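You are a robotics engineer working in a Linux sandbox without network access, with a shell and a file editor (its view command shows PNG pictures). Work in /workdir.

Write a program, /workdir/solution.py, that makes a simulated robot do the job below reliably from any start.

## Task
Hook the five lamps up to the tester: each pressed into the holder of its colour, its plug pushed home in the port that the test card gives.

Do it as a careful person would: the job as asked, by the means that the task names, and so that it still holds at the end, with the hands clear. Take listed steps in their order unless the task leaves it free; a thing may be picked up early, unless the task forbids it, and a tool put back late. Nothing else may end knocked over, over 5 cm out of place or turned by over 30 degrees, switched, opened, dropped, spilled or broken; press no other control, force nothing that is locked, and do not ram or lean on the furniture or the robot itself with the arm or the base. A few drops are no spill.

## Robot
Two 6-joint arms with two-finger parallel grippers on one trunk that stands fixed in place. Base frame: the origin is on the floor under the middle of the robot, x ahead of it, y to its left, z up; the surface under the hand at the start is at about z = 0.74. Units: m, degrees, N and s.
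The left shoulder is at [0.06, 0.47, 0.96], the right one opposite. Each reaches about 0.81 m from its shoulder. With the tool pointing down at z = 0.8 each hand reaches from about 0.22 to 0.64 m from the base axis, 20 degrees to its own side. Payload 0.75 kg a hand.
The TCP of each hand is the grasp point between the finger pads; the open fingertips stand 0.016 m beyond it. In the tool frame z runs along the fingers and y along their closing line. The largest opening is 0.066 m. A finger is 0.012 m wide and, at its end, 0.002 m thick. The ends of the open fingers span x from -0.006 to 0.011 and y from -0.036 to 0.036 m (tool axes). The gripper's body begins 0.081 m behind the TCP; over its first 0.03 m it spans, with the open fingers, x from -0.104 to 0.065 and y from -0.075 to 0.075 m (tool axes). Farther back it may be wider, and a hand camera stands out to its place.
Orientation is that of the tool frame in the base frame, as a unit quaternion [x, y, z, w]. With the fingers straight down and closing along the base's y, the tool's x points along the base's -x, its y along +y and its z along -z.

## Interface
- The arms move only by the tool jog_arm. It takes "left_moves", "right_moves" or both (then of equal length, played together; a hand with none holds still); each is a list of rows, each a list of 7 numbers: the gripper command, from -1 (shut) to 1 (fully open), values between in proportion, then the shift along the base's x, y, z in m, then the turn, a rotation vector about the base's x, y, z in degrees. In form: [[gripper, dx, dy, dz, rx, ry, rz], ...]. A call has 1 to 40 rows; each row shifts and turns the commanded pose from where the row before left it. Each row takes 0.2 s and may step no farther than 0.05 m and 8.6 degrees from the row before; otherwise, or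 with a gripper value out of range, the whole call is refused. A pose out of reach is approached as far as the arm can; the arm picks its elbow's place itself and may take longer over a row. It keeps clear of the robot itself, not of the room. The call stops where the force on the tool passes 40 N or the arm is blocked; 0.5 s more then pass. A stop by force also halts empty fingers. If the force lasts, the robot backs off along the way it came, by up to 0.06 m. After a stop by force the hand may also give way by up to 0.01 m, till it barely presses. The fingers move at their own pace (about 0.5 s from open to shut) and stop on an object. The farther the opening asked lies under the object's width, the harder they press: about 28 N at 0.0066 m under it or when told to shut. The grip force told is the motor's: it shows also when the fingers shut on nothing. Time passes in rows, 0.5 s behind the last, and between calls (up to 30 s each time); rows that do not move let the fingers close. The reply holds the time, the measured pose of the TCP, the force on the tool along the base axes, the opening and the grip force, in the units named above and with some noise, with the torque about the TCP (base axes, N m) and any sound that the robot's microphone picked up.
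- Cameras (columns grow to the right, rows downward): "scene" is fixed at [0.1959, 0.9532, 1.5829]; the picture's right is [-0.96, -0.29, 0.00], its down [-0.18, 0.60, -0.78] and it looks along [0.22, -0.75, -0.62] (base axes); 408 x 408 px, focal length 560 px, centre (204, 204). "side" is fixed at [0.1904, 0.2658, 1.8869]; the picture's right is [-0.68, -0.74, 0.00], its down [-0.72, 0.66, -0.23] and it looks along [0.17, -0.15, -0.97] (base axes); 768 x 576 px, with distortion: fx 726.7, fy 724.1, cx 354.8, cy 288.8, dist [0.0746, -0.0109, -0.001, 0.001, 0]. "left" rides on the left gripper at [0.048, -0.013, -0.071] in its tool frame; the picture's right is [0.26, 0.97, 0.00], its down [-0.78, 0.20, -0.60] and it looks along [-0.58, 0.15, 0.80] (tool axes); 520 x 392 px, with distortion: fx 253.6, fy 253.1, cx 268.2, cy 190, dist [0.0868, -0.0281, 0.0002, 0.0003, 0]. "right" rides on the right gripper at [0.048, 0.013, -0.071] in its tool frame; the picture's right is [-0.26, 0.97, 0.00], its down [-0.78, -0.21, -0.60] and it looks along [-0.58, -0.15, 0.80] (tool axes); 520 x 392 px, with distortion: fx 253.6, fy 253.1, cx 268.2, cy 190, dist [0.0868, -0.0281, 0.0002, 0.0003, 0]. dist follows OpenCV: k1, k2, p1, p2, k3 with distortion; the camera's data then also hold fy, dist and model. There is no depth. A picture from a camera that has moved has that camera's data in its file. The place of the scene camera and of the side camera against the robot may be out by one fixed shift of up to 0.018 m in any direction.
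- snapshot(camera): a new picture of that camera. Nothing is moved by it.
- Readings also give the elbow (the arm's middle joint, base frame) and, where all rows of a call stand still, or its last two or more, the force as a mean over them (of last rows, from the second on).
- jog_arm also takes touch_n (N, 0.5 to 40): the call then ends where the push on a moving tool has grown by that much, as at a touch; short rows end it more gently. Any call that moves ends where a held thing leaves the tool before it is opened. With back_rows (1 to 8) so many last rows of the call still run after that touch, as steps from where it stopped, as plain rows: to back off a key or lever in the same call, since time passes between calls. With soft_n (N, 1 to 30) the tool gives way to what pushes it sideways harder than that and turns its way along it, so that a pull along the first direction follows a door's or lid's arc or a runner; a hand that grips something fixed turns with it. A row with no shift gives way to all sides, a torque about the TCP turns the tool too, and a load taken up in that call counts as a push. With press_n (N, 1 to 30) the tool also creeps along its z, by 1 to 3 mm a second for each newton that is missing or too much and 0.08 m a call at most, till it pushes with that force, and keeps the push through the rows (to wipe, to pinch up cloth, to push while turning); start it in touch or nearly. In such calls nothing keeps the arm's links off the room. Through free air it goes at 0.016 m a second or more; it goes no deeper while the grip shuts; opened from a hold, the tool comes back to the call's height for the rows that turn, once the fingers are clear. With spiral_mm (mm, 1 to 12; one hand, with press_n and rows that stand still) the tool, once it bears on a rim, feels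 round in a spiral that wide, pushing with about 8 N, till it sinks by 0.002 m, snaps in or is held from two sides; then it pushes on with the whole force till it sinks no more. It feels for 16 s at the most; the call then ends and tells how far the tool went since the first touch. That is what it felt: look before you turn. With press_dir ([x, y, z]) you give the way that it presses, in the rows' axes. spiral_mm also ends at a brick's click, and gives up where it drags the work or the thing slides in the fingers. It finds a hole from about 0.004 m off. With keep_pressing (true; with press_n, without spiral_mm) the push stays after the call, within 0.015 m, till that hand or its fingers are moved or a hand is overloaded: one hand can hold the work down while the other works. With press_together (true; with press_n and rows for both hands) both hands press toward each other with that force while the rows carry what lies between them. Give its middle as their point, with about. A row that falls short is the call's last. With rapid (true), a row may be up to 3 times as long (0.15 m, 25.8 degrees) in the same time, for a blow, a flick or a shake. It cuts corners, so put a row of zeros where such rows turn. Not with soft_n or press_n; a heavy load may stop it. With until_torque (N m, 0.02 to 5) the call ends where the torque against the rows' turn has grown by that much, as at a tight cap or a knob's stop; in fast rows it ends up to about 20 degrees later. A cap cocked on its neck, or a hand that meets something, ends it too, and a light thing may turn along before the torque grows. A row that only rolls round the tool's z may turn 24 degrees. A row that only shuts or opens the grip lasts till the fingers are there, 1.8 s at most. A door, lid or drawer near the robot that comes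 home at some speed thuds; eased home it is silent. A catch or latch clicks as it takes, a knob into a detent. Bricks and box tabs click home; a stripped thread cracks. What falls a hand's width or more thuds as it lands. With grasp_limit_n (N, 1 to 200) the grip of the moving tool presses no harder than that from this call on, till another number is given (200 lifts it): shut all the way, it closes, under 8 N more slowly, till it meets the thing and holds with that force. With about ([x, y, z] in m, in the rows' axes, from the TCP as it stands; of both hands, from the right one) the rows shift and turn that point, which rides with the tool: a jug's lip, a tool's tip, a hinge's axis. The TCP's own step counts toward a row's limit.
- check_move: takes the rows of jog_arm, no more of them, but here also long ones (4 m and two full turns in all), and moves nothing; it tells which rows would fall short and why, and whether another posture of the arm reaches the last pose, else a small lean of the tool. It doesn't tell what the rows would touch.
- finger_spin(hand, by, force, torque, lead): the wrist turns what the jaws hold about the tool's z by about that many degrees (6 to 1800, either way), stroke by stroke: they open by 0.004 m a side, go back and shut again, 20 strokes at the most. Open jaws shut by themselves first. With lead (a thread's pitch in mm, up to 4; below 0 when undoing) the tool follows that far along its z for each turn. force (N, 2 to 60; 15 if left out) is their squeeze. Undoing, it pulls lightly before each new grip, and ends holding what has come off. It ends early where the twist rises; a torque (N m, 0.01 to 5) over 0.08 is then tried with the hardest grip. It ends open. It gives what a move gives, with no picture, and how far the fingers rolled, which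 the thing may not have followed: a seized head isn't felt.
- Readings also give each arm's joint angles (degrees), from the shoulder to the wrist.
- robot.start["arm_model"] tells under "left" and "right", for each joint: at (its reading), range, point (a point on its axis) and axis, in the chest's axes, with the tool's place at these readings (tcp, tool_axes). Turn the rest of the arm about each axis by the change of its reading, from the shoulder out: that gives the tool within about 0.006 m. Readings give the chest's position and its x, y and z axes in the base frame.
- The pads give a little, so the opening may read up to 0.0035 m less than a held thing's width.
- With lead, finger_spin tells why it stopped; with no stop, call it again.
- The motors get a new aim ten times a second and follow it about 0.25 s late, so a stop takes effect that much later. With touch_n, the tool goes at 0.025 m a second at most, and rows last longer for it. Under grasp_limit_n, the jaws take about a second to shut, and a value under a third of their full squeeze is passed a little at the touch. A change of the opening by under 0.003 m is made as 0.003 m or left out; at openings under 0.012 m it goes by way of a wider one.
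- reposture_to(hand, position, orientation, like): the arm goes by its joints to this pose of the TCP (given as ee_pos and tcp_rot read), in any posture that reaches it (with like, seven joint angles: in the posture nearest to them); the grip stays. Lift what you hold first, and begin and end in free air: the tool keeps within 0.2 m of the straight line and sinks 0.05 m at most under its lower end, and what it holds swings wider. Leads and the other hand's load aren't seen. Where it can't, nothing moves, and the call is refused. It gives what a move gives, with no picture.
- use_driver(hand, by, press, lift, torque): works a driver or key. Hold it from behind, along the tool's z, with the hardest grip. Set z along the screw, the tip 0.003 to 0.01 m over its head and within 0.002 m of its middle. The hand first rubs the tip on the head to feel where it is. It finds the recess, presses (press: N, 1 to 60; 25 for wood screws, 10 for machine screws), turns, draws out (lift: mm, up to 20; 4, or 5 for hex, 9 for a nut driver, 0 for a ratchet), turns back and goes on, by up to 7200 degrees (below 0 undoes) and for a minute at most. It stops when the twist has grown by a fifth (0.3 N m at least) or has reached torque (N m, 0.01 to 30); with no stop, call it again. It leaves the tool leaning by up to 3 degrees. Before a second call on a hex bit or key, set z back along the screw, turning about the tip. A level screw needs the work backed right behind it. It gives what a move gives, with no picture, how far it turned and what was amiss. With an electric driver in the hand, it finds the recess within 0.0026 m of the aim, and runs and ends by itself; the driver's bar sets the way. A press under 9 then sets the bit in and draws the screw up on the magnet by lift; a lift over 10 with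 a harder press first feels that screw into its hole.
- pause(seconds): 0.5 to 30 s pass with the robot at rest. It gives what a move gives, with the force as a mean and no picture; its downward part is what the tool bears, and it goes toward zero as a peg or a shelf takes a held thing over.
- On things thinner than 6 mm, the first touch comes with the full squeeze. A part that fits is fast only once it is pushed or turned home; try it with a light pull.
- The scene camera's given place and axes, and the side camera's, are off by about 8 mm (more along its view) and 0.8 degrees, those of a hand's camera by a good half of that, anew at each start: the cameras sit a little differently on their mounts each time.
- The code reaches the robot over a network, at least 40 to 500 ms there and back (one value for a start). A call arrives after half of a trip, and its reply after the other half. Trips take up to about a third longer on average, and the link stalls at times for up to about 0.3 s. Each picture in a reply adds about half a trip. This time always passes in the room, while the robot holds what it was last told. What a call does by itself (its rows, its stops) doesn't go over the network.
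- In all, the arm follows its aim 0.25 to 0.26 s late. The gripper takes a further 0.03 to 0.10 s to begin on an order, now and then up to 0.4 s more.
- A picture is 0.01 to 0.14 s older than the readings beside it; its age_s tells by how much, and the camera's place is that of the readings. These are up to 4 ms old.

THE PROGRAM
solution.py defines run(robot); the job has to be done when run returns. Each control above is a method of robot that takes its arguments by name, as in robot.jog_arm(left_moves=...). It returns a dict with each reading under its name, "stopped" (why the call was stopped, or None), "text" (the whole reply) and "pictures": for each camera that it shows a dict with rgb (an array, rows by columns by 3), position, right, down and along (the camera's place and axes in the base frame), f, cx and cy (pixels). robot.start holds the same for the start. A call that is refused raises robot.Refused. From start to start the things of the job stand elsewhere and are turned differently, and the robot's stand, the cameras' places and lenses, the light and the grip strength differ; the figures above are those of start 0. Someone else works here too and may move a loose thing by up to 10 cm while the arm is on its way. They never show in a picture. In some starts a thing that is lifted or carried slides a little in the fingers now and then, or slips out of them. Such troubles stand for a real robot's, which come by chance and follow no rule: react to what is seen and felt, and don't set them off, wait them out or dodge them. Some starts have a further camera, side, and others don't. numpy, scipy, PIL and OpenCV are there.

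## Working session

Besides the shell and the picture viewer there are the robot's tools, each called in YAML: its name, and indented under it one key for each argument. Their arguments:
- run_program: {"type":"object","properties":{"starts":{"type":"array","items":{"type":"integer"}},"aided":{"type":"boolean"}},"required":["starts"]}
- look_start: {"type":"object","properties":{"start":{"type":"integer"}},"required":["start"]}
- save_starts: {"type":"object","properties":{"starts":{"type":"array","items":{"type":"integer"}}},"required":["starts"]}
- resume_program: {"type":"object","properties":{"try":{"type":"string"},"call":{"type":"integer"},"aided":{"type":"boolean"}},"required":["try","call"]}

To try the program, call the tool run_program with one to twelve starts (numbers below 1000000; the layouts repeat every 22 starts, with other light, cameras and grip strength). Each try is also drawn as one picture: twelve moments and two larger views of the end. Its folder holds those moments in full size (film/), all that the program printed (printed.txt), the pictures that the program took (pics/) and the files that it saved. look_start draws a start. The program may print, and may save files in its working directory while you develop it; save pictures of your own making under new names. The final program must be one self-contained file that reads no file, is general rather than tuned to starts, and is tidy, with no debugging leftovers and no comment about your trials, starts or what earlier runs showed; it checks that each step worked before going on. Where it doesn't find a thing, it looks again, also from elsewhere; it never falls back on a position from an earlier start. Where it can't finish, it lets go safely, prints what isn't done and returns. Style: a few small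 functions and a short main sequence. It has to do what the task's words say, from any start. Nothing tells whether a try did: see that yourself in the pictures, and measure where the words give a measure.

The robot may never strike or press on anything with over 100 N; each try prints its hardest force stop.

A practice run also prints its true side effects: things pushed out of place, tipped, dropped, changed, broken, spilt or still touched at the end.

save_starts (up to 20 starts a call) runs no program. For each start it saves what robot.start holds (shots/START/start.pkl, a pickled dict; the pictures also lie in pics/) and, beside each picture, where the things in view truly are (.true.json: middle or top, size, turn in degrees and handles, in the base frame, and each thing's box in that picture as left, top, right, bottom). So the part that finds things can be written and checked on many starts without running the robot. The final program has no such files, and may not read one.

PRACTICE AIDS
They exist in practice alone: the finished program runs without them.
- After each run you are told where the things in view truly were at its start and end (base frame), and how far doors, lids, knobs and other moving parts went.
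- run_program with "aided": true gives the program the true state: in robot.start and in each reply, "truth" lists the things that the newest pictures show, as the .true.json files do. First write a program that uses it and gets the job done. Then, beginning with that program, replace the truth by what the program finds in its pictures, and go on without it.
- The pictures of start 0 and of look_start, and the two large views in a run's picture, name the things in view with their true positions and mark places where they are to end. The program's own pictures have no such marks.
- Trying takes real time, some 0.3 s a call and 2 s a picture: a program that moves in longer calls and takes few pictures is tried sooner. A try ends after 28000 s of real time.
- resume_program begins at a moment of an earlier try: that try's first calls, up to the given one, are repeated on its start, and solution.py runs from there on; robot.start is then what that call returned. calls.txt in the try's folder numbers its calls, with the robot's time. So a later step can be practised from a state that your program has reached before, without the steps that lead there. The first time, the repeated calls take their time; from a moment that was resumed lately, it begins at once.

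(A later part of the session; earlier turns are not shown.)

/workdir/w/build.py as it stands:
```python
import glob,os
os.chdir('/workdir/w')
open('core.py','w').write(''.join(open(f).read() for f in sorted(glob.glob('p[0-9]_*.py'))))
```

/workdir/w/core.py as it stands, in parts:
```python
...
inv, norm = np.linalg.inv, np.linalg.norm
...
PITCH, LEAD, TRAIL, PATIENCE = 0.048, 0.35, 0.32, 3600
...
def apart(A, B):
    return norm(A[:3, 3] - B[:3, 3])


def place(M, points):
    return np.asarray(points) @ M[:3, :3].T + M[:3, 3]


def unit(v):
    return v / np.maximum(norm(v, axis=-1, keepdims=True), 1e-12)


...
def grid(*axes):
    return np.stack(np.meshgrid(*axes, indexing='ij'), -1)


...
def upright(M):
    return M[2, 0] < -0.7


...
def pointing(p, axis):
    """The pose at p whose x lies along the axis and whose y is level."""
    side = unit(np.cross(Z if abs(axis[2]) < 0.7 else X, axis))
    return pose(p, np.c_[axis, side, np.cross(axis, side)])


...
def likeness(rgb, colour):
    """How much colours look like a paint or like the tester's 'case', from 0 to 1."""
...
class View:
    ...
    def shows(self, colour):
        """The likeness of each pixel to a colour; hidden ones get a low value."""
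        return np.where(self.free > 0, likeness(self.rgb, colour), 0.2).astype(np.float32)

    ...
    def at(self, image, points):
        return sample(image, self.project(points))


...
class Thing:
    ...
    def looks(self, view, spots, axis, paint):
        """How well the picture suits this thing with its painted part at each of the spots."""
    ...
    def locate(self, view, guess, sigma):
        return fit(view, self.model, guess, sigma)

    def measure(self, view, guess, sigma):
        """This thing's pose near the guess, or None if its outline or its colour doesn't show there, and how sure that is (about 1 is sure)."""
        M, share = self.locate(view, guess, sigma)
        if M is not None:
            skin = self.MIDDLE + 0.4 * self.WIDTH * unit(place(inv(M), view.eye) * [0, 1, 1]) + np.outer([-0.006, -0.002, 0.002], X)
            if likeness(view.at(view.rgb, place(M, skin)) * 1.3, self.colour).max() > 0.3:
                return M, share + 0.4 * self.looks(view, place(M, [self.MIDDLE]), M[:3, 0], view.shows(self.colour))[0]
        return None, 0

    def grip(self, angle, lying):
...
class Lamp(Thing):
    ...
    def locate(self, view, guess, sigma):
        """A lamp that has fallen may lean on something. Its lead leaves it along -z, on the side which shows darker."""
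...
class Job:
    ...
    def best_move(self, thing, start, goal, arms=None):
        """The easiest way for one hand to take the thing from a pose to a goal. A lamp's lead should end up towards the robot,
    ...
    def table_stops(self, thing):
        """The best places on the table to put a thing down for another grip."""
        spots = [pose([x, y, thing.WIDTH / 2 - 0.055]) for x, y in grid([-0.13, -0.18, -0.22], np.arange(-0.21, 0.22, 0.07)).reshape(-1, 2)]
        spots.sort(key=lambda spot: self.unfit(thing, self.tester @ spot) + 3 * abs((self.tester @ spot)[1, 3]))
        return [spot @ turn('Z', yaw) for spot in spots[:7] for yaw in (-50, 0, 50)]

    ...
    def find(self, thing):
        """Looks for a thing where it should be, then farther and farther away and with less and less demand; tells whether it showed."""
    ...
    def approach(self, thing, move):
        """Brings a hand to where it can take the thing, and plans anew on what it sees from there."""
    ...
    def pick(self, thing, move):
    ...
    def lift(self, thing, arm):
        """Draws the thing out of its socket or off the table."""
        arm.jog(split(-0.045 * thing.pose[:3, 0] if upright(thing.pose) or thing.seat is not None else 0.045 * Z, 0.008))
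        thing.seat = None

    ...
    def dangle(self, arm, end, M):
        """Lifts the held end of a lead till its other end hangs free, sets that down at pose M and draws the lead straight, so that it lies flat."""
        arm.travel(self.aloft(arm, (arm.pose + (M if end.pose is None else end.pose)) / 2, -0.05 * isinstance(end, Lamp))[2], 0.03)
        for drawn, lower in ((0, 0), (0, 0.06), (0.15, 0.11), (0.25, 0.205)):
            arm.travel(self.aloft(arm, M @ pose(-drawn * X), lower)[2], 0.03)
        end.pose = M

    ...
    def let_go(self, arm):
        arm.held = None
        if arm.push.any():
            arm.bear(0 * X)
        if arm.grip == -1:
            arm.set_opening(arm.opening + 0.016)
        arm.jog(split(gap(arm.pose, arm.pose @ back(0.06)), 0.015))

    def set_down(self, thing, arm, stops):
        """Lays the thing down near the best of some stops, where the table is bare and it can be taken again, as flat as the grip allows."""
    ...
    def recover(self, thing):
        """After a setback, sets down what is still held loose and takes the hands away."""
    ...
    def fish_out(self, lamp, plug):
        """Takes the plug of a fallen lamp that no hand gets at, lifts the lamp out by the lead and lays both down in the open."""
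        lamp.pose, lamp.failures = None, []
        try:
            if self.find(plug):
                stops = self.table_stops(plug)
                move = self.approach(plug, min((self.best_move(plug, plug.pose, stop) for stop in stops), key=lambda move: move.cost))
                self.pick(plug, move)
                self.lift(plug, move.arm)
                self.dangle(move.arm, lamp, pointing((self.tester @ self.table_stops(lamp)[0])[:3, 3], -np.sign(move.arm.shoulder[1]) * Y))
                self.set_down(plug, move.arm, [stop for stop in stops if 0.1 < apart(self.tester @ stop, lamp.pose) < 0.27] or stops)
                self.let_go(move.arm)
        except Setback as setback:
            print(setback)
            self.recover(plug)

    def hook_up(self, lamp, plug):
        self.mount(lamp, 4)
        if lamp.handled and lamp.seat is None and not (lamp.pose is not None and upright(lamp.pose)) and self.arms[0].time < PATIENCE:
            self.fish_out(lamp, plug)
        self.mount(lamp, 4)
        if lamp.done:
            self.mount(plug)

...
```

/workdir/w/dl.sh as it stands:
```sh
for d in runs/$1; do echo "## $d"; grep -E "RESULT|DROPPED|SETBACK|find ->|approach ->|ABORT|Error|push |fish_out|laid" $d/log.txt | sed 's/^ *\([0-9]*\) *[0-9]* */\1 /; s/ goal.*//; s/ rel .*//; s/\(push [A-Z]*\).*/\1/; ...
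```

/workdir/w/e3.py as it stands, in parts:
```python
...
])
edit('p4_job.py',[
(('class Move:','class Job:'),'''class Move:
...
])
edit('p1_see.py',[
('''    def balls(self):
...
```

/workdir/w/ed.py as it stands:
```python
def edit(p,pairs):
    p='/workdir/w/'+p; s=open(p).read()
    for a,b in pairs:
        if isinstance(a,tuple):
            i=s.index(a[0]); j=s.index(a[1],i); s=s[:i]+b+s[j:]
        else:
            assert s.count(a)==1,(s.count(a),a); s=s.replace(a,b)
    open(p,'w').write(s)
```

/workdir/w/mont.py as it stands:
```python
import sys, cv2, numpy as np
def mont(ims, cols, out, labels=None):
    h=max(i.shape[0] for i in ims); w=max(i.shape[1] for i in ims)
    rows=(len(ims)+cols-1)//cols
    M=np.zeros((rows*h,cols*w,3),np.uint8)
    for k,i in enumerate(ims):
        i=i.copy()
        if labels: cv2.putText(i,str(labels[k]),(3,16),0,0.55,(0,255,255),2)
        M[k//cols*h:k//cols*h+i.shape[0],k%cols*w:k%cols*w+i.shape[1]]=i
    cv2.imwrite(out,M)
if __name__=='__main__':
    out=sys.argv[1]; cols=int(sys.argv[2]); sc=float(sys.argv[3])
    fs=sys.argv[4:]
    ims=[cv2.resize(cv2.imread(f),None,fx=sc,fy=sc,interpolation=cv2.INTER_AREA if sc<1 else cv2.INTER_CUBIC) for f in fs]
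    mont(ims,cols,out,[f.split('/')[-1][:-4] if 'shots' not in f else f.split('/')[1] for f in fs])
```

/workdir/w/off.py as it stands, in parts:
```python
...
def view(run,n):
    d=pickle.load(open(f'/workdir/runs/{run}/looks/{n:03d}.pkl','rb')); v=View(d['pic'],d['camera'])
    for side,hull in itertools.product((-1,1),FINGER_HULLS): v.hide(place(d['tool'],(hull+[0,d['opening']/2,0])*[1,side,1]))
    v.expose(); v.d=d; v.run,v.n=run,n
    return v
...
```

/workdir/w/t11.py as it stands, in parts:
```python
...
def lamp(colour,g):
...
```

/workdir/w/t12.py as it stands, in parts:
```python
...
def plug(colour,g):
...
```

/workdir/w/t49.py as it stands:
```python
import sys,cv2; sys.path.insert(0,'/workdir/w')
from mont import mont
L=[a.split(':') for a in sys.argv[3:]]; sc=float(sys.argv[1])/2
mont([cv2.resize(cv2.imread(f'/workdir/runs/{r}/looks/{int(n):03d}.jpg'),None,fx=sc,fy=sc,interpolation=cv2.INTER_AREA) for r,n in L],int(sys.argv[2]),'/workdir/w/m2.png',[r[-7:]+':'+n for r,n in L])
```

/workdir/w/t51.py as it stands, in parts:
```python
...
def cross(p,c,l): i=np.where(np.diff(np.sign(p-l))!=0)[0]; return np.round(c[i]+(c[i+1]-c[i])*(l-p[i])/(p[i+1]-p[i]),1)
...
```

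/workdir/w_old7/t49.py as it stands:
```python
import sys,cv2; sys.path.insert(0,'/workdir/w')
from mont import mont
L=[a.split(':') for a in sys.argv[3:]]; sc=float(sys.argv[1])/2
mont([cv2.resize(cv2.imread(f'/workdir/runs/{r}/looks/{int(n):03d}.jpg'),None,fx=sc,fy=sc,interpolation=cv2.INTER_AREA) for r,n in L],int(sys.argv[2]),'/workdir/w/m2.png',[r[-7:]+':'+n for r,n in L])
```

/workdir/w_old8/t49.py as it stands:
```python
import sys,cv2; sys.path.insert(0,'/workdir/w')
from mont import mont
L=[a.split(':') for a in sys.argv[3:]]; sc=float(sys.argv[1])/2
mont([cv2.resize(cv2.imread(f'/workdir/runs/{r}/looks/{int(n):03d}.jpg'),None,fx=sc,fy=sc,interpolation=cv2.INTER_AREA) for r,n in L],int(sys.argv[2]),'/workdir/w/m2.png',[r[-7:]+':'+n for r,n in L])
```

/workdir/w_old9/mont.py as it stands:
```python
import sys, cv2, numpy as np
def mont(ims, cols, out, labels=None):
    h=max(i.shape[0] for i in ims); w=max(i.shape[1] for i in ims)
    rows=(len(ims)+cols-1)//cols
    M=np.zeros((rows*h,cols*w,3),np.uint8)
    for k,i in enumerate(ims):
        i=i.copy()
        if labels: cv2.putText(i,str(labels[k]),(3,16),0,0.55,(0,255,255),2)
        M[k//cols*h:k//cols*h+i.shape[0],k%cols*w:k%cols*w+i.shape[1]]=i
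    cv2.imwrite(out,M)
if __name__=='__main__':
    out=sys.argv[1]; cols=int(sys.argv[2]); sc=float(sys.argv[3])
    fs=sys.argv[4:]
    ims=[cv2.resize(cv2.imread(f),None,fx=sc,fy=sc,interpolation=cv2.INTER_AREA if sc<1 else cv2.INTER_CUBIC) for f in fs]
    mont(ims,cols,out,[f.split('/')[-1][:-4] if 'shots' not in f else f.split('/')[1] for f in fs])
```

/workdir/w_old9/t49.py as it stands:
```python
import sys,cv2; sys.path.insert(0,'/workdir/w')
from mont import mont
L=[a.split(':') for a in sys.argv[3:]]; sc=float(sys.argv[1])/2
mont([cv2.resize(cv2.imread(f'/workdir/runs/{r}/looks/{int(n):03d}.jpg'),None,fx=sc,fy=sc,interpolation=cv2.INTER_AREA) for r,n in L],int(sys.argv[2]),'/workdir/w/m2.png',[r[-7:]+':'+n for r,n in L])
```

View /workdir/w/m2.png

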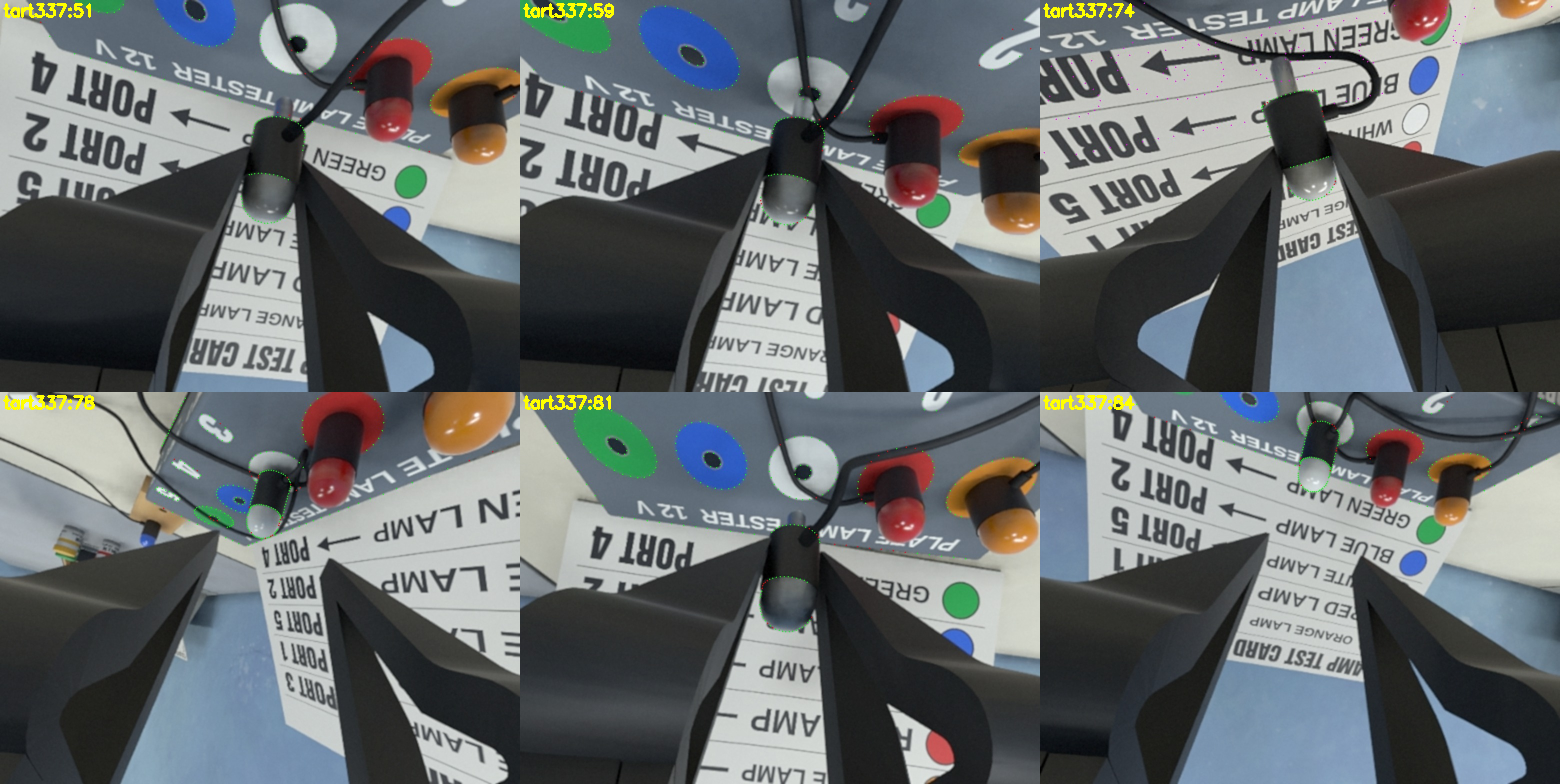

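```bash
cd /workdir; mkdir -p w_old15 && cp w/p*.py w/core.py w_old15/; cd w; cat > e9.py <<'EOF'
from ed import edit
edit('p1_see.py',[('''    def measure(self, view, guess, sigma):
        """This thing's pose near the guess, or None if its outline or its colour doesn't show there, and how sure that is (about 1 is sure)."""
        M, share = self.locate(view, guess, sigma)
        if M is not None:
            skin = self.MIDDLE + 0.4 * self.WIDTH * unit(place(inv(M), view.eye) * [0, 1, 1]) + np.outer([-0.006, -0.002, 0.002], X)
            if likeness(view.at(view.rgb, place(M, skin)) * 1.3, self.colour).max() > 0.3:
                return M, share + 0.4 * self.looks(view, place(M, [self.MIDDLE]), M[:3, 0], view.shows(self.colour))[0]
        return None, 0
''','''    def has_colour(self, view, M, lenient):
        """Whether its colour shows at pose M. A lenient test allows for a lead across the paint and for a sheen on it."""
        up = unit(place(inv(M), view.eye) * [0, 1, 1])
        patch = grid([-0.006, -0.002, 0.002], lenient * self.WIDTH * np.array([-0.25, 0, 0.25]), [0.4 * self.WIDTH])
        skin = view.at(view.rgb, place(M, self.MIDDLE + patch @ [X, np.cross(up, X), up]))
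        sheen = 0.6 * (lenient and self.colour != 'white') * skin.min(-1, keepdims=True)
        return likeness(1.3 * skin - sheen, self.colour).max() > 0.3

    def measure(self, view, guess, sigma):
        """This thing's pose near the guess, or None if its outline or its colour doesn't show there, and how sure that is (about 1 is sure)."""
        M, share = self.locate(view, guess, sigma)
        if M is None or not self.has_colour(view, M, share > 0.76):
            return None, 0
        return M, share + 0.4 * self.looks(view, place(M, [self.MIDDLE]), M[:3, 0], view.shows(self.colour))[0]
''')])
edit('p4_job.py',[('''        lamp.pose, lamp.failures = None, []
        try:
            if self.find(plug):
                stops = self.table_stops(plug)
                move = self.approach(plug, min((self.best_move(plug, plug.pose, stop) for stop in stops), key=lambda move: move.cost))
                self.pick(plug, move)
                self.lift(plug, move.arm)
                self.dangle(move.arm, lamp, pointing((self.tester @ self.table_stops(lamp)[0])[:3, 3], -np.sign(move.arm.shoulder[1]) * Y))
                self.set_down(plug, move.arm, [stop for stop in stops if 0.1 < apart(self.tester @ stop, lamp.pose) < 0.27] or stops)
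                self.let_go(move.arm)
        except Setback as setback:
            print(setback)
            self.recover(plug)
''','''        lamp.pose, lamp.handled, lamp.failures = None, True, []
        for _ in range(3):
            try:
                if lamp.pose is None and self.find(plug):
                    stops = self.table_stops(plug)
                    move = self.approach(plug, min((self.best_move(plug, plug.pose, stop) for stop in stops), key=lambda move: move.cost))
                    plug.failures.append(move)
                    self.pick(plug, move)
                    self.lift(plug, move.arm)
                    self.dangle(move.arm, lamp, pointing((self.tester @ self.table_stops(lamp)[0])[:3, 3], -np.sign(move.arm.shoulder[1]) * Y))
                    self.set_down(plug, move.arm, [stop for stop in stops if 0.1 < apart(self.tester @ stop, lamp.pose) < 0.27] or stops)
                    self.let_go(move.arm)
                    plug.failures = []
                return
            except Setback as setback:
                print(f'{setback}; trying again')
                self.recover(plug)
'''),('''        if lamp.handled and lamp.seat is None and not (lamp.pose is not None and upright(lamp.pose)) and self.arms[0].time < PATIENCE:
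''','''        fallen = lamp.handled if lamp.pose is None else not upright(lamp.pose)
        if fallen and self.arms[0].time < PATIENCE:
''')])
EOF
python3 e9.py; cd ..; python3 w/build.py; python3 w/lint.py; bash w/dl.sh '062_start333'; grep -nE "^ *(23[7-9]|24[0-4]) " runs/062_start331/log.txt | cut -c1-170
```

```text
finger_model unused {'eye'}
read_digits unused {'middle'}
unknown attrs set()
never used set()
1485 lines, longest 190
## runs/062_start333
22 left 0.68 a120 s0 r-20,-10|47 push SNAP|51 (362,15,746 h-102 e2) true [362, 044, 746] tilt 90|54 left 0.74 a30 s0 r0,0|87 push SNAP|92 right 2.16 a135 s0 r10,-40|105 DROPPED red lamp|109 (495,-140,746 h64 e3) true [485, -154, 0.75] tilt 90|111 right 7.05 a150 s-13 r-90,-40|123 laid (280,57,746 h178 e0)|170 left 1.19 a125 s0 r10,0|181 push SNAP|185 (363,49,742 h-122 e3) true [362, 0.08, 746] tilt 90|187 left 0.66 a25 s0 r0,10|225 push SNAP|230 left 1.42 a135 s0 r-20,-10|240 laid (391,284,746 h111 e0)|260 push FAIL|266 right 1.76 a130 s0 r-40,-30|278 push SNAP|283 (453,316,742 h116 e-1) true [0.44, 313, 752] tilt 71|285 ! the white plug is not where it was|288 (452,321,740 h107 e-4) true [0.44, 313, 752] tilt 71|290 left 1.88 a20 s0 r0,-20|294 ! the white plug was not gripped 0.0 0358|298 (443,320,738 h124 e3) true [434, 313, 751] tilt 74|300 ! the white plug is not where it was|303 (441,319,743 h125 e4) true [434, 313, 751] tilt 74|305 ! the white plug is not where it was|307 (442,318,741 h126 e4) true [434, 313, 751] tilt 74|309 ! the white plug is not where it was|312 (442,319,742 h124 e3) true [434, 313, 751] tilt 74|314 ! the white plug is not where it was|317 (442,319,743 h124 e4) true [434, 313, 751] tilt 74|319 ! the white plug is not where it was|321 (442,319,741 h125 e3) true [434, 313, 751] tilt 74|323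 left 4.00 a40 s-13 r0,-10|333 DROPPED white plug|333 ! the white plug slipped out of the fingers|338 right 1.08 a115 s0 r10,-20|349 laid (269,72,746 h154 e0)|372 push SNAP|377 (279,42,741 h158 e3) true [286, 058, 746] tilt 90|379 left 1.15 a20 s13 r0,0|390 DROPPED blue plug|390 ! the blue plug slipped out of the fingers|394 (457,48,741 h-54 e4) true [439, 074, 751] tilt 79|397 ! the blue plug is not where it was|400 (459,49,740 h-51 e3) true [439, 074, 751] tilt 79|402 left 2.54 a30 s13 r0,10|437 push SNAP|442 left 2.04 a140 s0 r-20,10|467 right 0.79 a120 s0 r-30,-20|480 push SNAP|485 (299,124,741 h166 e0) true [305, 138, 747] tilt 84|487 left 1.12 a25 s13 r0,-10|518 push SNAP|530 (441,51,744 h-35 e1) true [425, 072, 747] tilt 85|532 left 4.48 a20 s13 r0,-20|545 ! the left arm was stopped|546 ! the left arm was stopped|548 ! the left arm was stopped|601 (357,30,744 h-56 e-6) true [341, 036, 752] tilt 73|603 ! the white plug is not where it was|611 (357,32,744 h-49 e-11) true [341, 036, 752] tilt 73|614 ! the white plug is not where it was|621 (356,31,742 h-52 e-12) true [341, 036, 752] tilt 73|623 right 2.67 a35 s26 r0,0|629 ! the white plug was not gripped 0659 0026|637 (373,34,739 h-39 e10) true [354, 034, 747] tilt 84|642 left 3.17 a30 s0 r0,-10|711 ! the white plug did not go into its socket|720 (368,-76,742 h-25 e1) true [354, -072, 748] tilt 81|726 right 2.32 a25 s13 r0,0|756 push SNAP|860 NOT FOUND true [384, -085, 746] tilt 90|953 NOT FOUND true [384, -085, 746] tilt 90|1001 ABORT|
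433: 237   592   #50 look right [241. -21. 928.] [ 73.  26.  79. -11.  73.  76.]
434: 237   592     fit tester 0.93 (487,-81,783 h2 e-2) d[-10.4 -10.1 -11.8 -2.1 4.4 0.4] 
435: 237   592     fit orange plug 0.81 (311,-13,738 h-130 e7) d[-5.4 5.5 -8.3 3.9 -6.5 2.6] 
436: 237   592     fit orange plug 0.41 (465,11,801 h12 e0) FAIL
437: 237   592  find -> (311,-13,738 h-130 e7) true [0.324, 0.004, 0.746] tilt 90
438: 239   598   #51 look right [311.  -2. 846.] [62. 36. 77. -1. 58. 12.]
439: 239   598     fit tester 0.80 (493,-79,788 h1 e-2) d[6.0 1.2 4.5 0.3 -0.0 -0.5] 
440: 239   598     fit orange plug 0.87 (317,-9,738 h-127 e-0) d[-4.6 3.7 -8.3 -0.7 0.3 4.5] 
441: 239   598     fit orange plug 0.87 (316,-9,742 h-128 e6) d[-4.1 2.8 -5.5 0.4 1.0 1.4] 
442: 239   598  approach -> right cost 0.76 angle 195 skew 0 rolls -180,-180 goal (-130,-210,-49 h-50 e0)
443: 241   604   land -> off [-1.6 -0.8 1.3 0.6 -0.8 -0.5] z786 w6.0 k1.1 (-60.5 4N) (3.9 3N) (1.3 4N)
444: 242   604   #52 look right [324.  -1. 784.] [61. 41. 84. -3. 41. 10.]
445: 242   604     fit orange plug 0.80 (320,-10,743 h-129 e-0) d[-0.7 3.1 5.0 -1.1 -0.3 -1.1] 
446: 242   604     fit orange plug 0.81 (320,-10,743 h-129 e0) d[-0.8 3.2 4.9 -1.5 -0.7 -1.1] 
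447: 242   604     fit orange plug 0.80 (327,-5,731 h-127 e-8) d[-8.9 -1.5 -8.6 -18.2 6.6 -4.1] 
448: 242   604     fit orange plug 0.83 (327,-5,728 h-125 e-23) d[-4.4 5.3 -6.7 -11.4 -7.5 1.9] 
449: 244   611   land -> off [-0.1 -1.8 -10.4 1.2 -0.9 -0.1] z749 w1.8 k17.9 (-35.3 4N) (-10.4 13N) (-10.4 12N)
450: 244   611   !! SETBACK the fingers did not get round the orange plug
451: 244   611  PRINT the fingers did not get round the orange plug
452: 244   611  recover 
```

```bash
cd /workdir; grep -E "^ *(285|300|305|603|614|397) " runs/062_start333/log.txt | grep -v tester | cut -c1-150; cd w; python3 t49.py 1 3 $(grep -E "^ *(285|300|305|603|614|397) " ../runs/062_start333/log.txt | grep -o "#[0-9]*" | sed 's/#/062_start333:/')
```

```text
 285   619   #56 look left [462. 247. 839.] [ 39.  42.  74. -24.  84. 135.]
 285   619     fit white plug 0.23 (404,275,746 h-156 e0) FAIL
 285   619     fit white plug 0.23 (404,275,746 h-156 e0) FAIL
 285   619     fit white plug 0.37 (404,275,746 h-156 e0) FAIL
 285   619     fit white plug 0.17 (406,275,740 h-156 e-30) FAIL
 285   619     fit white plug 0.16 (406,275,740 h-156 e-30) FAIL
 285   619     fit white plug 0.39 (479,301,746 h12 e0) FAIL
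 285   619     fit white plug 0.39 (479,301,746 h12 e0) FAIL
 285   619     fit white plug 0.54 (471,307,757 h24 e12) d[-6.1 12.9 2.1 -4.6 -0.7 17.0] 
 285   619     fit white plug 0.30 (477,300,740 h12 e-30) FAIL
 285   619     fit white plug 0.30 (477,300,740 h12 e-30) FAIL
 285   619     fit white plug 0.30 (376,273,746 h-156 e0) FAIL
 285   619     fit white plug 0.27 (376,273,746 h-156 e0) FAIL
 285   619     fit white plug 0.29 (376,273,746 h-156 e0) FAIL
 285   619     fit white plug 0.21 (378,273,740 h-156 e-30) FAIL
 285   619     fit white plug 0.24 (378,273,740 h-156 e-30) FAIL
 285   619     fit white plug 0.43 (460,310,746 h116 e-1) FAIL
 285   619     fit white plug 0.46 (460,310,746 h116 e-1) FAIL
 285   619     fit white plug 0.53 (444,302,740 h114 e-8) d[0.4 8.3 -17.1 4.2 3.2 -6.6] 
 285   619     fit white plug 0.70 (444,304,741 h108 e-26) d[2.1 17.6 3.5 -10.0 -3.3 -7.6] 
 285   619     fit white plug 0.68 (445,297,745 h107 e-32) d[-5.7 15.6 -11.3 -8.5 -2.9 -7.3] 
 285   619   !! SETBACK the white plug is not where it was
 285   619  PRINT the white plug is not where it was; trying again
 285   619  recover 
 300   670   #61 look left [461. 253. 836.] [ 38.  47.  67. -23.  93. 139.]
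 300   670     fit white plug 0.21 (409,270,746 h-144 e0) FAIL
 300   670     fit white plug 0.21 (409,270,746 h-144 e0) FAIL
 300   670     fit white plug 0.31 (409,270,746 h-144 e-0) FAIL
 300   670     fit white plug 0.13 (411,271,740 h-144 e-30) FAIL
 300   670     fit white plug 0.39 (411,271,740 h-144 e-30) FAIL
 300   670     fit white plug 0.34 (479,285,746 h-12 e0) FAIL
 300   670     fit white plug 0.25 (479,285,746 h-12 e0) FAIL
 300   670     fit white plug 0.27 (479,285,746 h-12 e0) FAIL
 300   670     fit white plug 0.33 (477,286,740 h-12 e-30) FAIL
 300   670     fit white plug 0.42 (477,286,740 h-12 e-30) FAIL
 300   670     fit white plug 0.31 (380,273,746 h-156 e0) FAIL
 300   670     fit white plug 0.27 (380,273,746 h-156 e0) FAIL
 300   670     fit white plug 0.34 (380,273,746 h-156 e0) FAIL
 300   670     fit white plug 0.19 (382,273,740 h-156 e-30) FAIL
 300   670     fit white plug 0.27 (382,273,740 h-156 e-30) FAIL
 300   670     fit white plug 0.40 (459,299,747 h124 e3) FAIL
 300   670     fit white plug 0.42 (459,299,747 h124 e3) FAIL
 300   670     fit white plug 0.51 (442,293,748 h115 e-14) d[4.4 12.8 -11.0 9.3 5.2 -18.9] 
 300   670     fit white plug 0.45 (460,297,740 h124 e-30) FAIL
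 300   670     fit white plug 0.43 (460,297,740 h124 e-30) FAIL
 300   670   !! SETBACK the white plug is not where it was
 300   670  PRINT the white plug is not where it was; trying again
 300   670  recover 
 305   694   #63 look left [460. 271. 845.] [ 34.  39.  77. -18.  83. 137.]
 305   694     fit white plug 0.34 (477,292,746 h0 e0) FAIL
 305   694     fit white plug 0.26 (477,292,746 h0 e0) FAIL
 305   694     fit white plug 0.27 (477,292,746 h0 e0) FAIL
 305   694     fit white plug 0.32 (475,292,740 h0 e-30) FAIL
 305   694     fit white plug 0.30 (475,292,740 h-0 e-30) FAIL
 305   694     fit white plug 0.26 (419,276,746 h-144 e0) FAIL
 305   694     fit white plug 0.35 (419,276,746 h-144 e0) FAIL
 305   694     fit white plug 0.35 (419,276,746 h-144 e-0) FAIL
 305   694     fit white plug 0.35 (421,277,740 h-144 e-30) FAIL
 305   694     fit white plug 0.35 (421,277,740 h-144 e-30) FAIL
 305   694     fit white plug 0.27 (407,279,746 h-12 e0) FAIL
 305   694     fit white plug 0.25 (407,279,746 h-12 e0) FAIL
 305   694     fit white plug 0.28 (407,279,746 h-12 e0) FAIL
 305   694     fit white plug 0.24 (405,280,740 h-12 e-30) FAIL
 305   694     fit white plug 0.29 (405,280,740 h-12 e-30) FAIL
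 305   694     fit white plug 0.43 (457,303,747 h125 e4) FAIL
 305   694     fit white plug 0.44 (457,303,747 h125 e4) FAIL
 305   694     fit white plug 0.18 (457,303,747 h125 e4) FAIL
 305   694     fit white plug 0.73 (440,303,734 h112 e-50) d[12.2 13.6 0.8 17.5 19.6 -11.5] 
 305   694     fit white plug 0.28 (458,301,740 h125 e-30) FAIL
 305   694     fit white plug 0.44 (423,295,747 h125 e4) FAIL
 305   694     fit white plug 0.45 (423,295,747 h125 e4) FAIL
 305   694     fit white plug 0.40 (423,295,747 h125 e4) FAIL
 305   694     fit white plug 0.25 (424,293,740 h125 e-30) FAIL
 305   694     fit white plug 0.51 (439,297,742 h123 e-56) d[-6.0 -10.9 10.5 19.8 13.9 -21.7] 
 305   694   !! SETBACK the white plug is not where it was
 305   694  PRINT the white plug is not where it was; trying again
 305   694  recover 
 305   694  find white plug
 397   951   #82 look left [437. 118. 830.] [ 35.  29. 101.  46.  31. -81.]
 397   951     fit blue plug 0.37 (482,-15,801 h120 e0) FAIL
 397   951     fit blue plug 0.40 (482,-15,801 h120 e0) FAIL
 397   951     fit blue plug 0.29 (482,-15,801 h120 e0) FAIL
 397   951     fit blue plug 0.22 (482,-16,795 h120 e-30) FAIL
 397   951     fit blue plug 0.24 (482,-16,795 h120 e-30) FAIL
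 397   951     fit blue plug 0.63 (454,55,740 h-41 e-6) d[5.2 -8.4 -6.2 -0.8 5.9 -4.8] 
 397   951     fit blue plug 0.73 (451,61,746 h-44 e-8) d[-0.6 -4.5 -0.2 36.1 5.1 -10.0] 
 397   951     fit blue plug 0.75 (451,63,748 h-45 e-9) d[-2.5 -1.0 3.4 -4.8 0.6 -12.4] 
 397   951     fit blue plug 0.68 (453,55,740 h-41 e-7) d[5.5 -8.4 3.5 6.4 -23.3 -4.2] 
 397   951     fit blue plug 0.65 (449,67,749 h-47 e-14) d[-8.5 3.4 4.9 22.5 -17.3 7.1] 
 397   951     fit blue plug 0.46 (507,-11,801 h96 e0) FAIL
 397   951     fit blue plug 0.48 (506,-15,806 h94 e12) d[-3.3 1.3 5.0 6.4 -12.1 -1.0] 
 397   951     fit blue plug 0.57 (507,-12,802 h105 e16) d[-0.8 0.6 0.4 13.5 -2.9 17.7] 
 397   951     fit blue plug 0.19 (507,-13,795 h96 e-30) FAIL
 397   951     fit blue plug 0.19 (507,-13,795 h96 e-30) FAIL
 397   951     fit blue plug 0.63 (454,54,739 h-41 e-6) d[6.8 -2.7 -8.1 -2.0 9.8 13.0] 
 397   951     fit blue plug 0.73 (451,61,746 h-44 e-8) d[0.1 -0.5 -1.2 35.2 15.0 5.4] 
 397   951     fit blue plug 0.75 (451,63,748 h-45 e-9) d[-2.1 0.9 0.5 -5.6 15.7 -2.5] 
 397   951     fit blue plug 0.64 (451,60,742 h-51 e-22) d[1.4 -1.4 4.1 -19.3 -8.5 1.1] 
 397   951     fit blue plug 0.68 (450,66,749 h-44 e-11) d[-7.2 6.0 3.8 15.8 -4.1 21.0] 
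 397   951   !! SETBACK the blue plug is not where it was
 397   951  PRINT the blue plug is not where it was; trying again
 397   951  recover 
 603  1466   #134 look right [304.  43. 845.] [ 72.  45.  65. -25.  64. 114.]
 603  1466     fit white plug 0.35 (320,13,746 h156 e0) FAIL
 603  1466     fit white plug 0.35 (320,13,746 h156 e0) FAIL
 603  1466     fit white plug 0.36 (320,13,746 h156 e0) FAIL
 603  1466     fit white plug 0.42 (322,13,740 h156 e-30) FAIL
 603  1466     fit white plug 0.39 (322,13,740 h156 e-30) FAIL
 603  1466     fit white plug 0.20 (298,56,746 h108 e0) FAIL
 603  1466     fit white plug 0.26 (298,56,746 h108 e0) FAIL
 603  1466     fit white plug 0.28 (298,56,746 h108 e-0) FAIL
 603  1466     fit white plug 0.19 (299,55,740 h108 e-30) FAIL
 603  1466     fit white plug 0.22 (299,55,740 h108 e-30) FAIL
 603  1466     fit white plug 0.35 (397,141,746 h168 e0) FAIL
 603  1466     fit white plug 0.38 (397,141,746 h168 e0) FAIL
 603  1466     fit white plug 0.39 (397,141,746 h168 e0) FAIL
 603  1466     fit white plug 0.45 (399,140,740 h168 e-30) FAIL
 603  1466     fit white plug 0.31 (399,140,740 h168 e-30) FAIL
 603  1466     fit white plug 0.27 (370,67,746 h24 e0) FAIL
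 603  1466     fit white plug 0.26 (370,67,746 h24 e0) FAIL
 603  1466     fit white plug 0.23 (370,67,746 h24 e0) FAIL
 603  1466     fit white plug 0.61 (363,46,736 h-11 e-18) d[-9.6 -16.3 -10.1 5.8 -8.6 -33.0] 
 603  1466     fit white plug 0.19 (368,67,740 h24 e-30) FAIL
 603  1466     fit white plug 0.44 (348,19,746 h120 e0) FAIL
 603  1466     fit white plug 0.54 (346,19,750 h115 e9) d[0.6 1.6 3.6 4.4 -9.1 -4.4] 
 603  1466     fit white plug 0.48 (347,18,748 h116 e7) d[-0.9 2.6 0.8 -2.6 -8.0 1.6] 
 603  1466     fit white plug 0.47 (348,18,740 h120 e-30) FAIL
 603  1466     fit white plug 0.44 (348,18,740 h120 e-30) FAIL
 603  1466     fit white plug 0.40 (347,95,746 h168 e0) FAIL
 603  1466     fit white plug 0.39 (347,95,746 h168 e0) FAIL
 603  1466     fit white plug 0.35 (347,95,746 h168 e0) FAIL
 603  1466     fit white plug 0.25 (349,94,740 h168 e-30) FAIL
 603  1466     fit white plug 0.37 (349,94,740 h168 e-30) FAIL
 603  1466     fit white plug 0.53 (437,131,791 h14 e-2) d[-5.8 -6.6 -9.6 -1.6 2.4 -10.4] 
 603  1466     fit white plug 0.51 (438,131,791 h14 e-4) d[-4.9 -6.5 -10.2 -0.7 3.9 -9.8] 
 603  1466     fit white plug 0.25 (440,139,801 h24 e0) FAIL
 603  1466     fit white plug 0.47 (435,133,789 h12 e-29) d[-2.3 -3.9 -7.7 -7.1 0.5 -10.7] 
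 603  1466     fit white plug 0.41 (438,139,795 h24 e-30) FAIL
 603  1466     fit white plug 0.43 (323,79,746 h-168 e0) FAIL
 603  1466     fit white plug 0.35 (323,79,746 h-168 e0) FAIL
 603  1466     fit white plug 0.36 (323,79,746 h-168 e-0) FAIL
 603  1466     fit white plug 0.42 (325,80,740 h-168 e-30) FAIL
 603  1466     fit white plug 0.40 (325,80,740 h-168 e-30) FAIL
 603  1466     fit white plug 0.35 (427,167,746 h96 e0) FAIL
 603  1466     fit white plug 0.62 (415,0,801 h169 e-3) d[4.7 -0.7 0.1 -1.0 2.9 0.6] 
 603  1466     fit white plug 0.65 (415,0,801 h169 e-3) d[4.1 -0.5 -0.3 -1.4 3.5 0.9] 
 603  1466     fit white plug 0.51 (420,1,803 h161 e4) d[-0.4 -0.3 3.4 6.1 -7.9 -1.8] 
 603  1466     fit white plug 0.62 (423,0,794 h163 e-16) d[-1.1 -2.1 -0.9 -6.3 -13.2 -5.3] 
 603  1466     fit white plug 0.57 (425,-1,794 h165 e-22) d[-3.3 -2.6 -0.9 2.6 -7.7 3.9] 
 603  1466     fit white plug 0.51 (486,-47,801 h5 e-5) d[1.1 -1.2 -0.4 1.2 5.3 4.5] 
 603  1466     fit white plug 0.30 (461,130,801 h0 e0) FAIL
 603  1466     fit white plug 0.55 (454,137,783 h15 e7) d[-6.7 6.9 -17.8 0.2 -7.3 15.3] 
 603  1466     fit white plug 0.20 (461,130,801 h0 e0) FAIL
 603  1466     fit white plug 0.35 (459,130,795 h0 e-30) FAIL
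 603  1466     fit white plug 0.55 (458,128,792 h7 e-20) d[0.0 -4.0 -0.7 -2.8 -2.5 12.2] 
 603  1466     fit white plug 0.52 (393,11,804 h162 e5) d[-2.4 1.0 2.6 3.5 -5.5 -5.7] 
 603  1466     fit white plug 0.55 (393,12,804 h162 e6) d[-1.6 0.5 3.2 6.9 -6.6 -5.3] 
 603  1466     fit white plug 0.53 (391,11,801 h165 e-4) d[-0.1 1.0 -1.7 -13.0 1.3 -4.9] 
 603  1466     fit white plug 0.64 (395,11,787 h173 e-23) d[2.1 0.9 -7.5 -2.9 -7.1 4.4] 
 603  1466     fit white plug 0.60 (395,13,796 h163 e-23) d[-2.2 -1.1 1.1 2.1 -8.1 2.0] 
 603  1466     fit white plug 0.53 (352,-0,751 h-63 e-10) d[4.7 11.7 7.0 -0.7 4.3 -7.1] 
 603  1466     fit white plug 0.51 (348,3,755 h-63 e3) d[-0.2 10.5 10.0 4.8 -8.8 -6.8] 
 603  1466     fit white plug 0.45 (339,-3,745 h-56 e-6) FAIL
 603  1466     fit white plug 0.22 (338,-1,740 h-56 e-30) FAIL
 603  1466     fit white plug 0.28 (338,-1,740 h-56 e-30) FAIL
 603  1466     fit white plug 0.18 (365,51,745 h-56 e-6) FAIL
 603  1466     fit white plug 0.22 (365,51,745 h-56 e-6) FAIL
 603  1466     fit white plug 0.16 (365,51,745 h-56 e-6) FAIL
 603  1466     fit white plug 0.21 (364,53,740 h-56 e-30) FAIL
 603  1466     fit white plug 0.16 (364,53,740 h-56 e-30) FAIL
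 603  1466     fit white plug 0.46 (361,-3,745 h-56 e-6) FAIL
 603  1466     fit white plug 0.46 (361,-3,745 h-56 e-6) FAIL
 603  1466     fit white plug 0.42 (361,-3,745 h-56 e-6) FAIL
 603  1466     fit white plug 0.35 (360,-1,740 h-56 e-30) FAIL
 603  1466     fit white plug 0.35 (360,-1,740 h-56 e-30) FAIL
 603  1466   !! SETBACK the white plug is not where it was
 603  1466  PRINT the white plug is not where it was; trying again
 603  1466  recover 
 603  1466  find white plug
 614  1521   #138 look left [332.  67. 852.] [ 57.  24. 101.  -5.  37.  11.]
 614  1521     fit white plug 0.28 (282,-51,746 h156 e0) FAIL
 614  1521     fit white plug 0.26 (282,-51,746 h156 e0) FAIL
 614  1521     fit white plug 0.26 (282,-51,746 h156 e0) FAIL
 614  1521     fit white plug 0.17 (284,-51,740 h156 e-30) FAIL
 614  1521     fit white plug 0.24 (284,-51,740 h156 e-30) FAIL
 614  1521     fit white plug 0.34 (367,148,746 h144 e0) FAIL
 614  1521     fit white plug 0.32 (367,148,746 h144 e0) FAIL
 614  1521     fit white plug 0.26 (367,148,746 h144 e0) FAIL
 614  1521     fit white plug 0.20 (369,147,740 h144 e-30) FAIL
 614  1521     fit white plug 0.19 (369,147,740 h144 e-30) FAIL
 614  1521     fit white plug 0.48 (315,-98,735 h-73 e-4) d[-6.2 7.9 -11.1 3.5 4.4 11.3] 
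 614  1521     fit white plug 0.44 (324,-92,746 h108 e0) FAIL
 614  1521     fit white plug 0.24 (449,139,746 h60 e0) FAIL
 614  1521     fit white plug 0.25 (449,139,746 h60 e0) FAIL
 614  1521     fit white plug 0.19 (449,139,746 h60 e0) FAIL
 614  1521     fit white plug 0.24 (448,138,740 h60 e-30) FAIL
 614  1521     fit white plug 0.19 (448,138,740 h60 e-30) FAIL
 614  1521     fit white plug 0.37 (316,-34,746 h72 e0) FAIL
 614  1521     fit white plug 0.40 (316,-34,746 h72 e0) FAIL
 614  1521     fit white plug 0.33 (316,-34,746 h72 e0) FAIL
 614  1521     fit white plug 0.32 (315,-35,740 h72 e-30) FAIL
 614  1521     fit white plug 0.31 (315,-35,740 h72 e-30) FAIL
 614  1521     fit white plug 0.19 (297,-8,746 h132 e0) FAIL
 614  1521     fit white plug 0.19 (297,-8,746 h132 e0) FAIL
 614  1521     fit white plug 0.17 (297,-8,746 h132 e0) FAIL
 614  1521     fit white plug 0.21 (298,-10,740 h132 e-30) FAIL
 614  1521     fit white plug 0.20 (298,-10,740 h132 e-30) FAIL
 614  1521     fit white plug 0.21 (296,13,746 h120 e0) FAIL
 614  1521     fit white plug 0.19 (296,13,746 h120 e0) FAIL
 614  1521     fit white plug 0.19 (296,13,746 h120 e0) FAIL
 614  1521     fit white plug 0.21 (296,12,740 h120 e-30) FAIL
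 614  1521     fit white plug 0.21 (296,12,740 h120 e-30) FAIL
 614  1521     fit white plug 0.29 (440,121,801 h-24 e0) FAIL
 614  1521     fit white plug 0.30 (440,121,801 h-24 e0) FAIL
 614  1521     fit white plug 0.26 (440,121,801 h-24 e0) FAIL
 614  1521     fit white plug 0.20 (438,121,795 h-24 e-30) FAIL
 614  1521     fit white plug 0.26 (438,121,795 h-24 e-30) FAIL
 614  1521     fit white plug 0.34 (439,130,801 h144 e0) FAIL
 614  1521     fit white plug 0.47 (439,130,801 h144 e0) FAIL
 614  1521     fit white plug 0.56 (433,117,789 h128 e18) d[-1.8 1.2 -18.6 -4.6 -24.2 0.8] 
 614  1521     fit white plug 0.18 (441,129,795 h144 e-30) FAIL
 614  1521     fit white plug 0.18 (441,129,795 h144 e-30) FAIL
 614  1521     fit white plug 0.50 (404,-13,797 h170 e5) d[-3.0 1.6 -3.7 -3.1 -5.2 1.8] 
 614  1521     fit white plug 0.41 (401,-11,801 h168 e0) FAIL
 614  1521     fit white plug 0.59 (401,-11,799 h165 e8) d[0.4 -1.7 -0.9 6.4 -7.4 3.8] 
 614  1521     fit white plug 0.57 (403,-5,784 h157 e-28) d[6.4 -6.8 -8.2 -15.7 0.3 -9.7] 
 614  1521     fit white plug 0.57 (409,-14,793 h163 e-14) d[-4.3 -2.1 -4.4 -6.5 -15.5 7.1] 
 614  1521     fit white plug 0.53 (437,-11,801 h147 e-4) d[1.8 2.5 -0.5 -3.1 3.9 3.0] 
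 614  1521     fit white plug 0.52 (437,-11,800 h147 e-5) d[1.6 2.3 -0.8 -7.9 4.6 3.0] 
 614  1521     fit white plug 0.53 (439,-12,797 h141 e0) d[-0.5 -1.6 -3.4 -2.1 -1.9 -1.8] 
 614  1521     fit white plug 0.49 (440,-13,795 h148 e-26) d[-0.5 2.3 0.8 -12.7 -4.3 3.2] 
 614  1521     fit white plug 0.55 (438,-16,795 h144 e-15) d[-0.8 4.0 -3.4 4.9 -10.5 11.1] 
 614  1521   !! SETBACK the white plug is not where it was
 614  1521  PRINT the white plug is not where it was; trying again
 614  1521  recover 
 614  1521  find white plug
```

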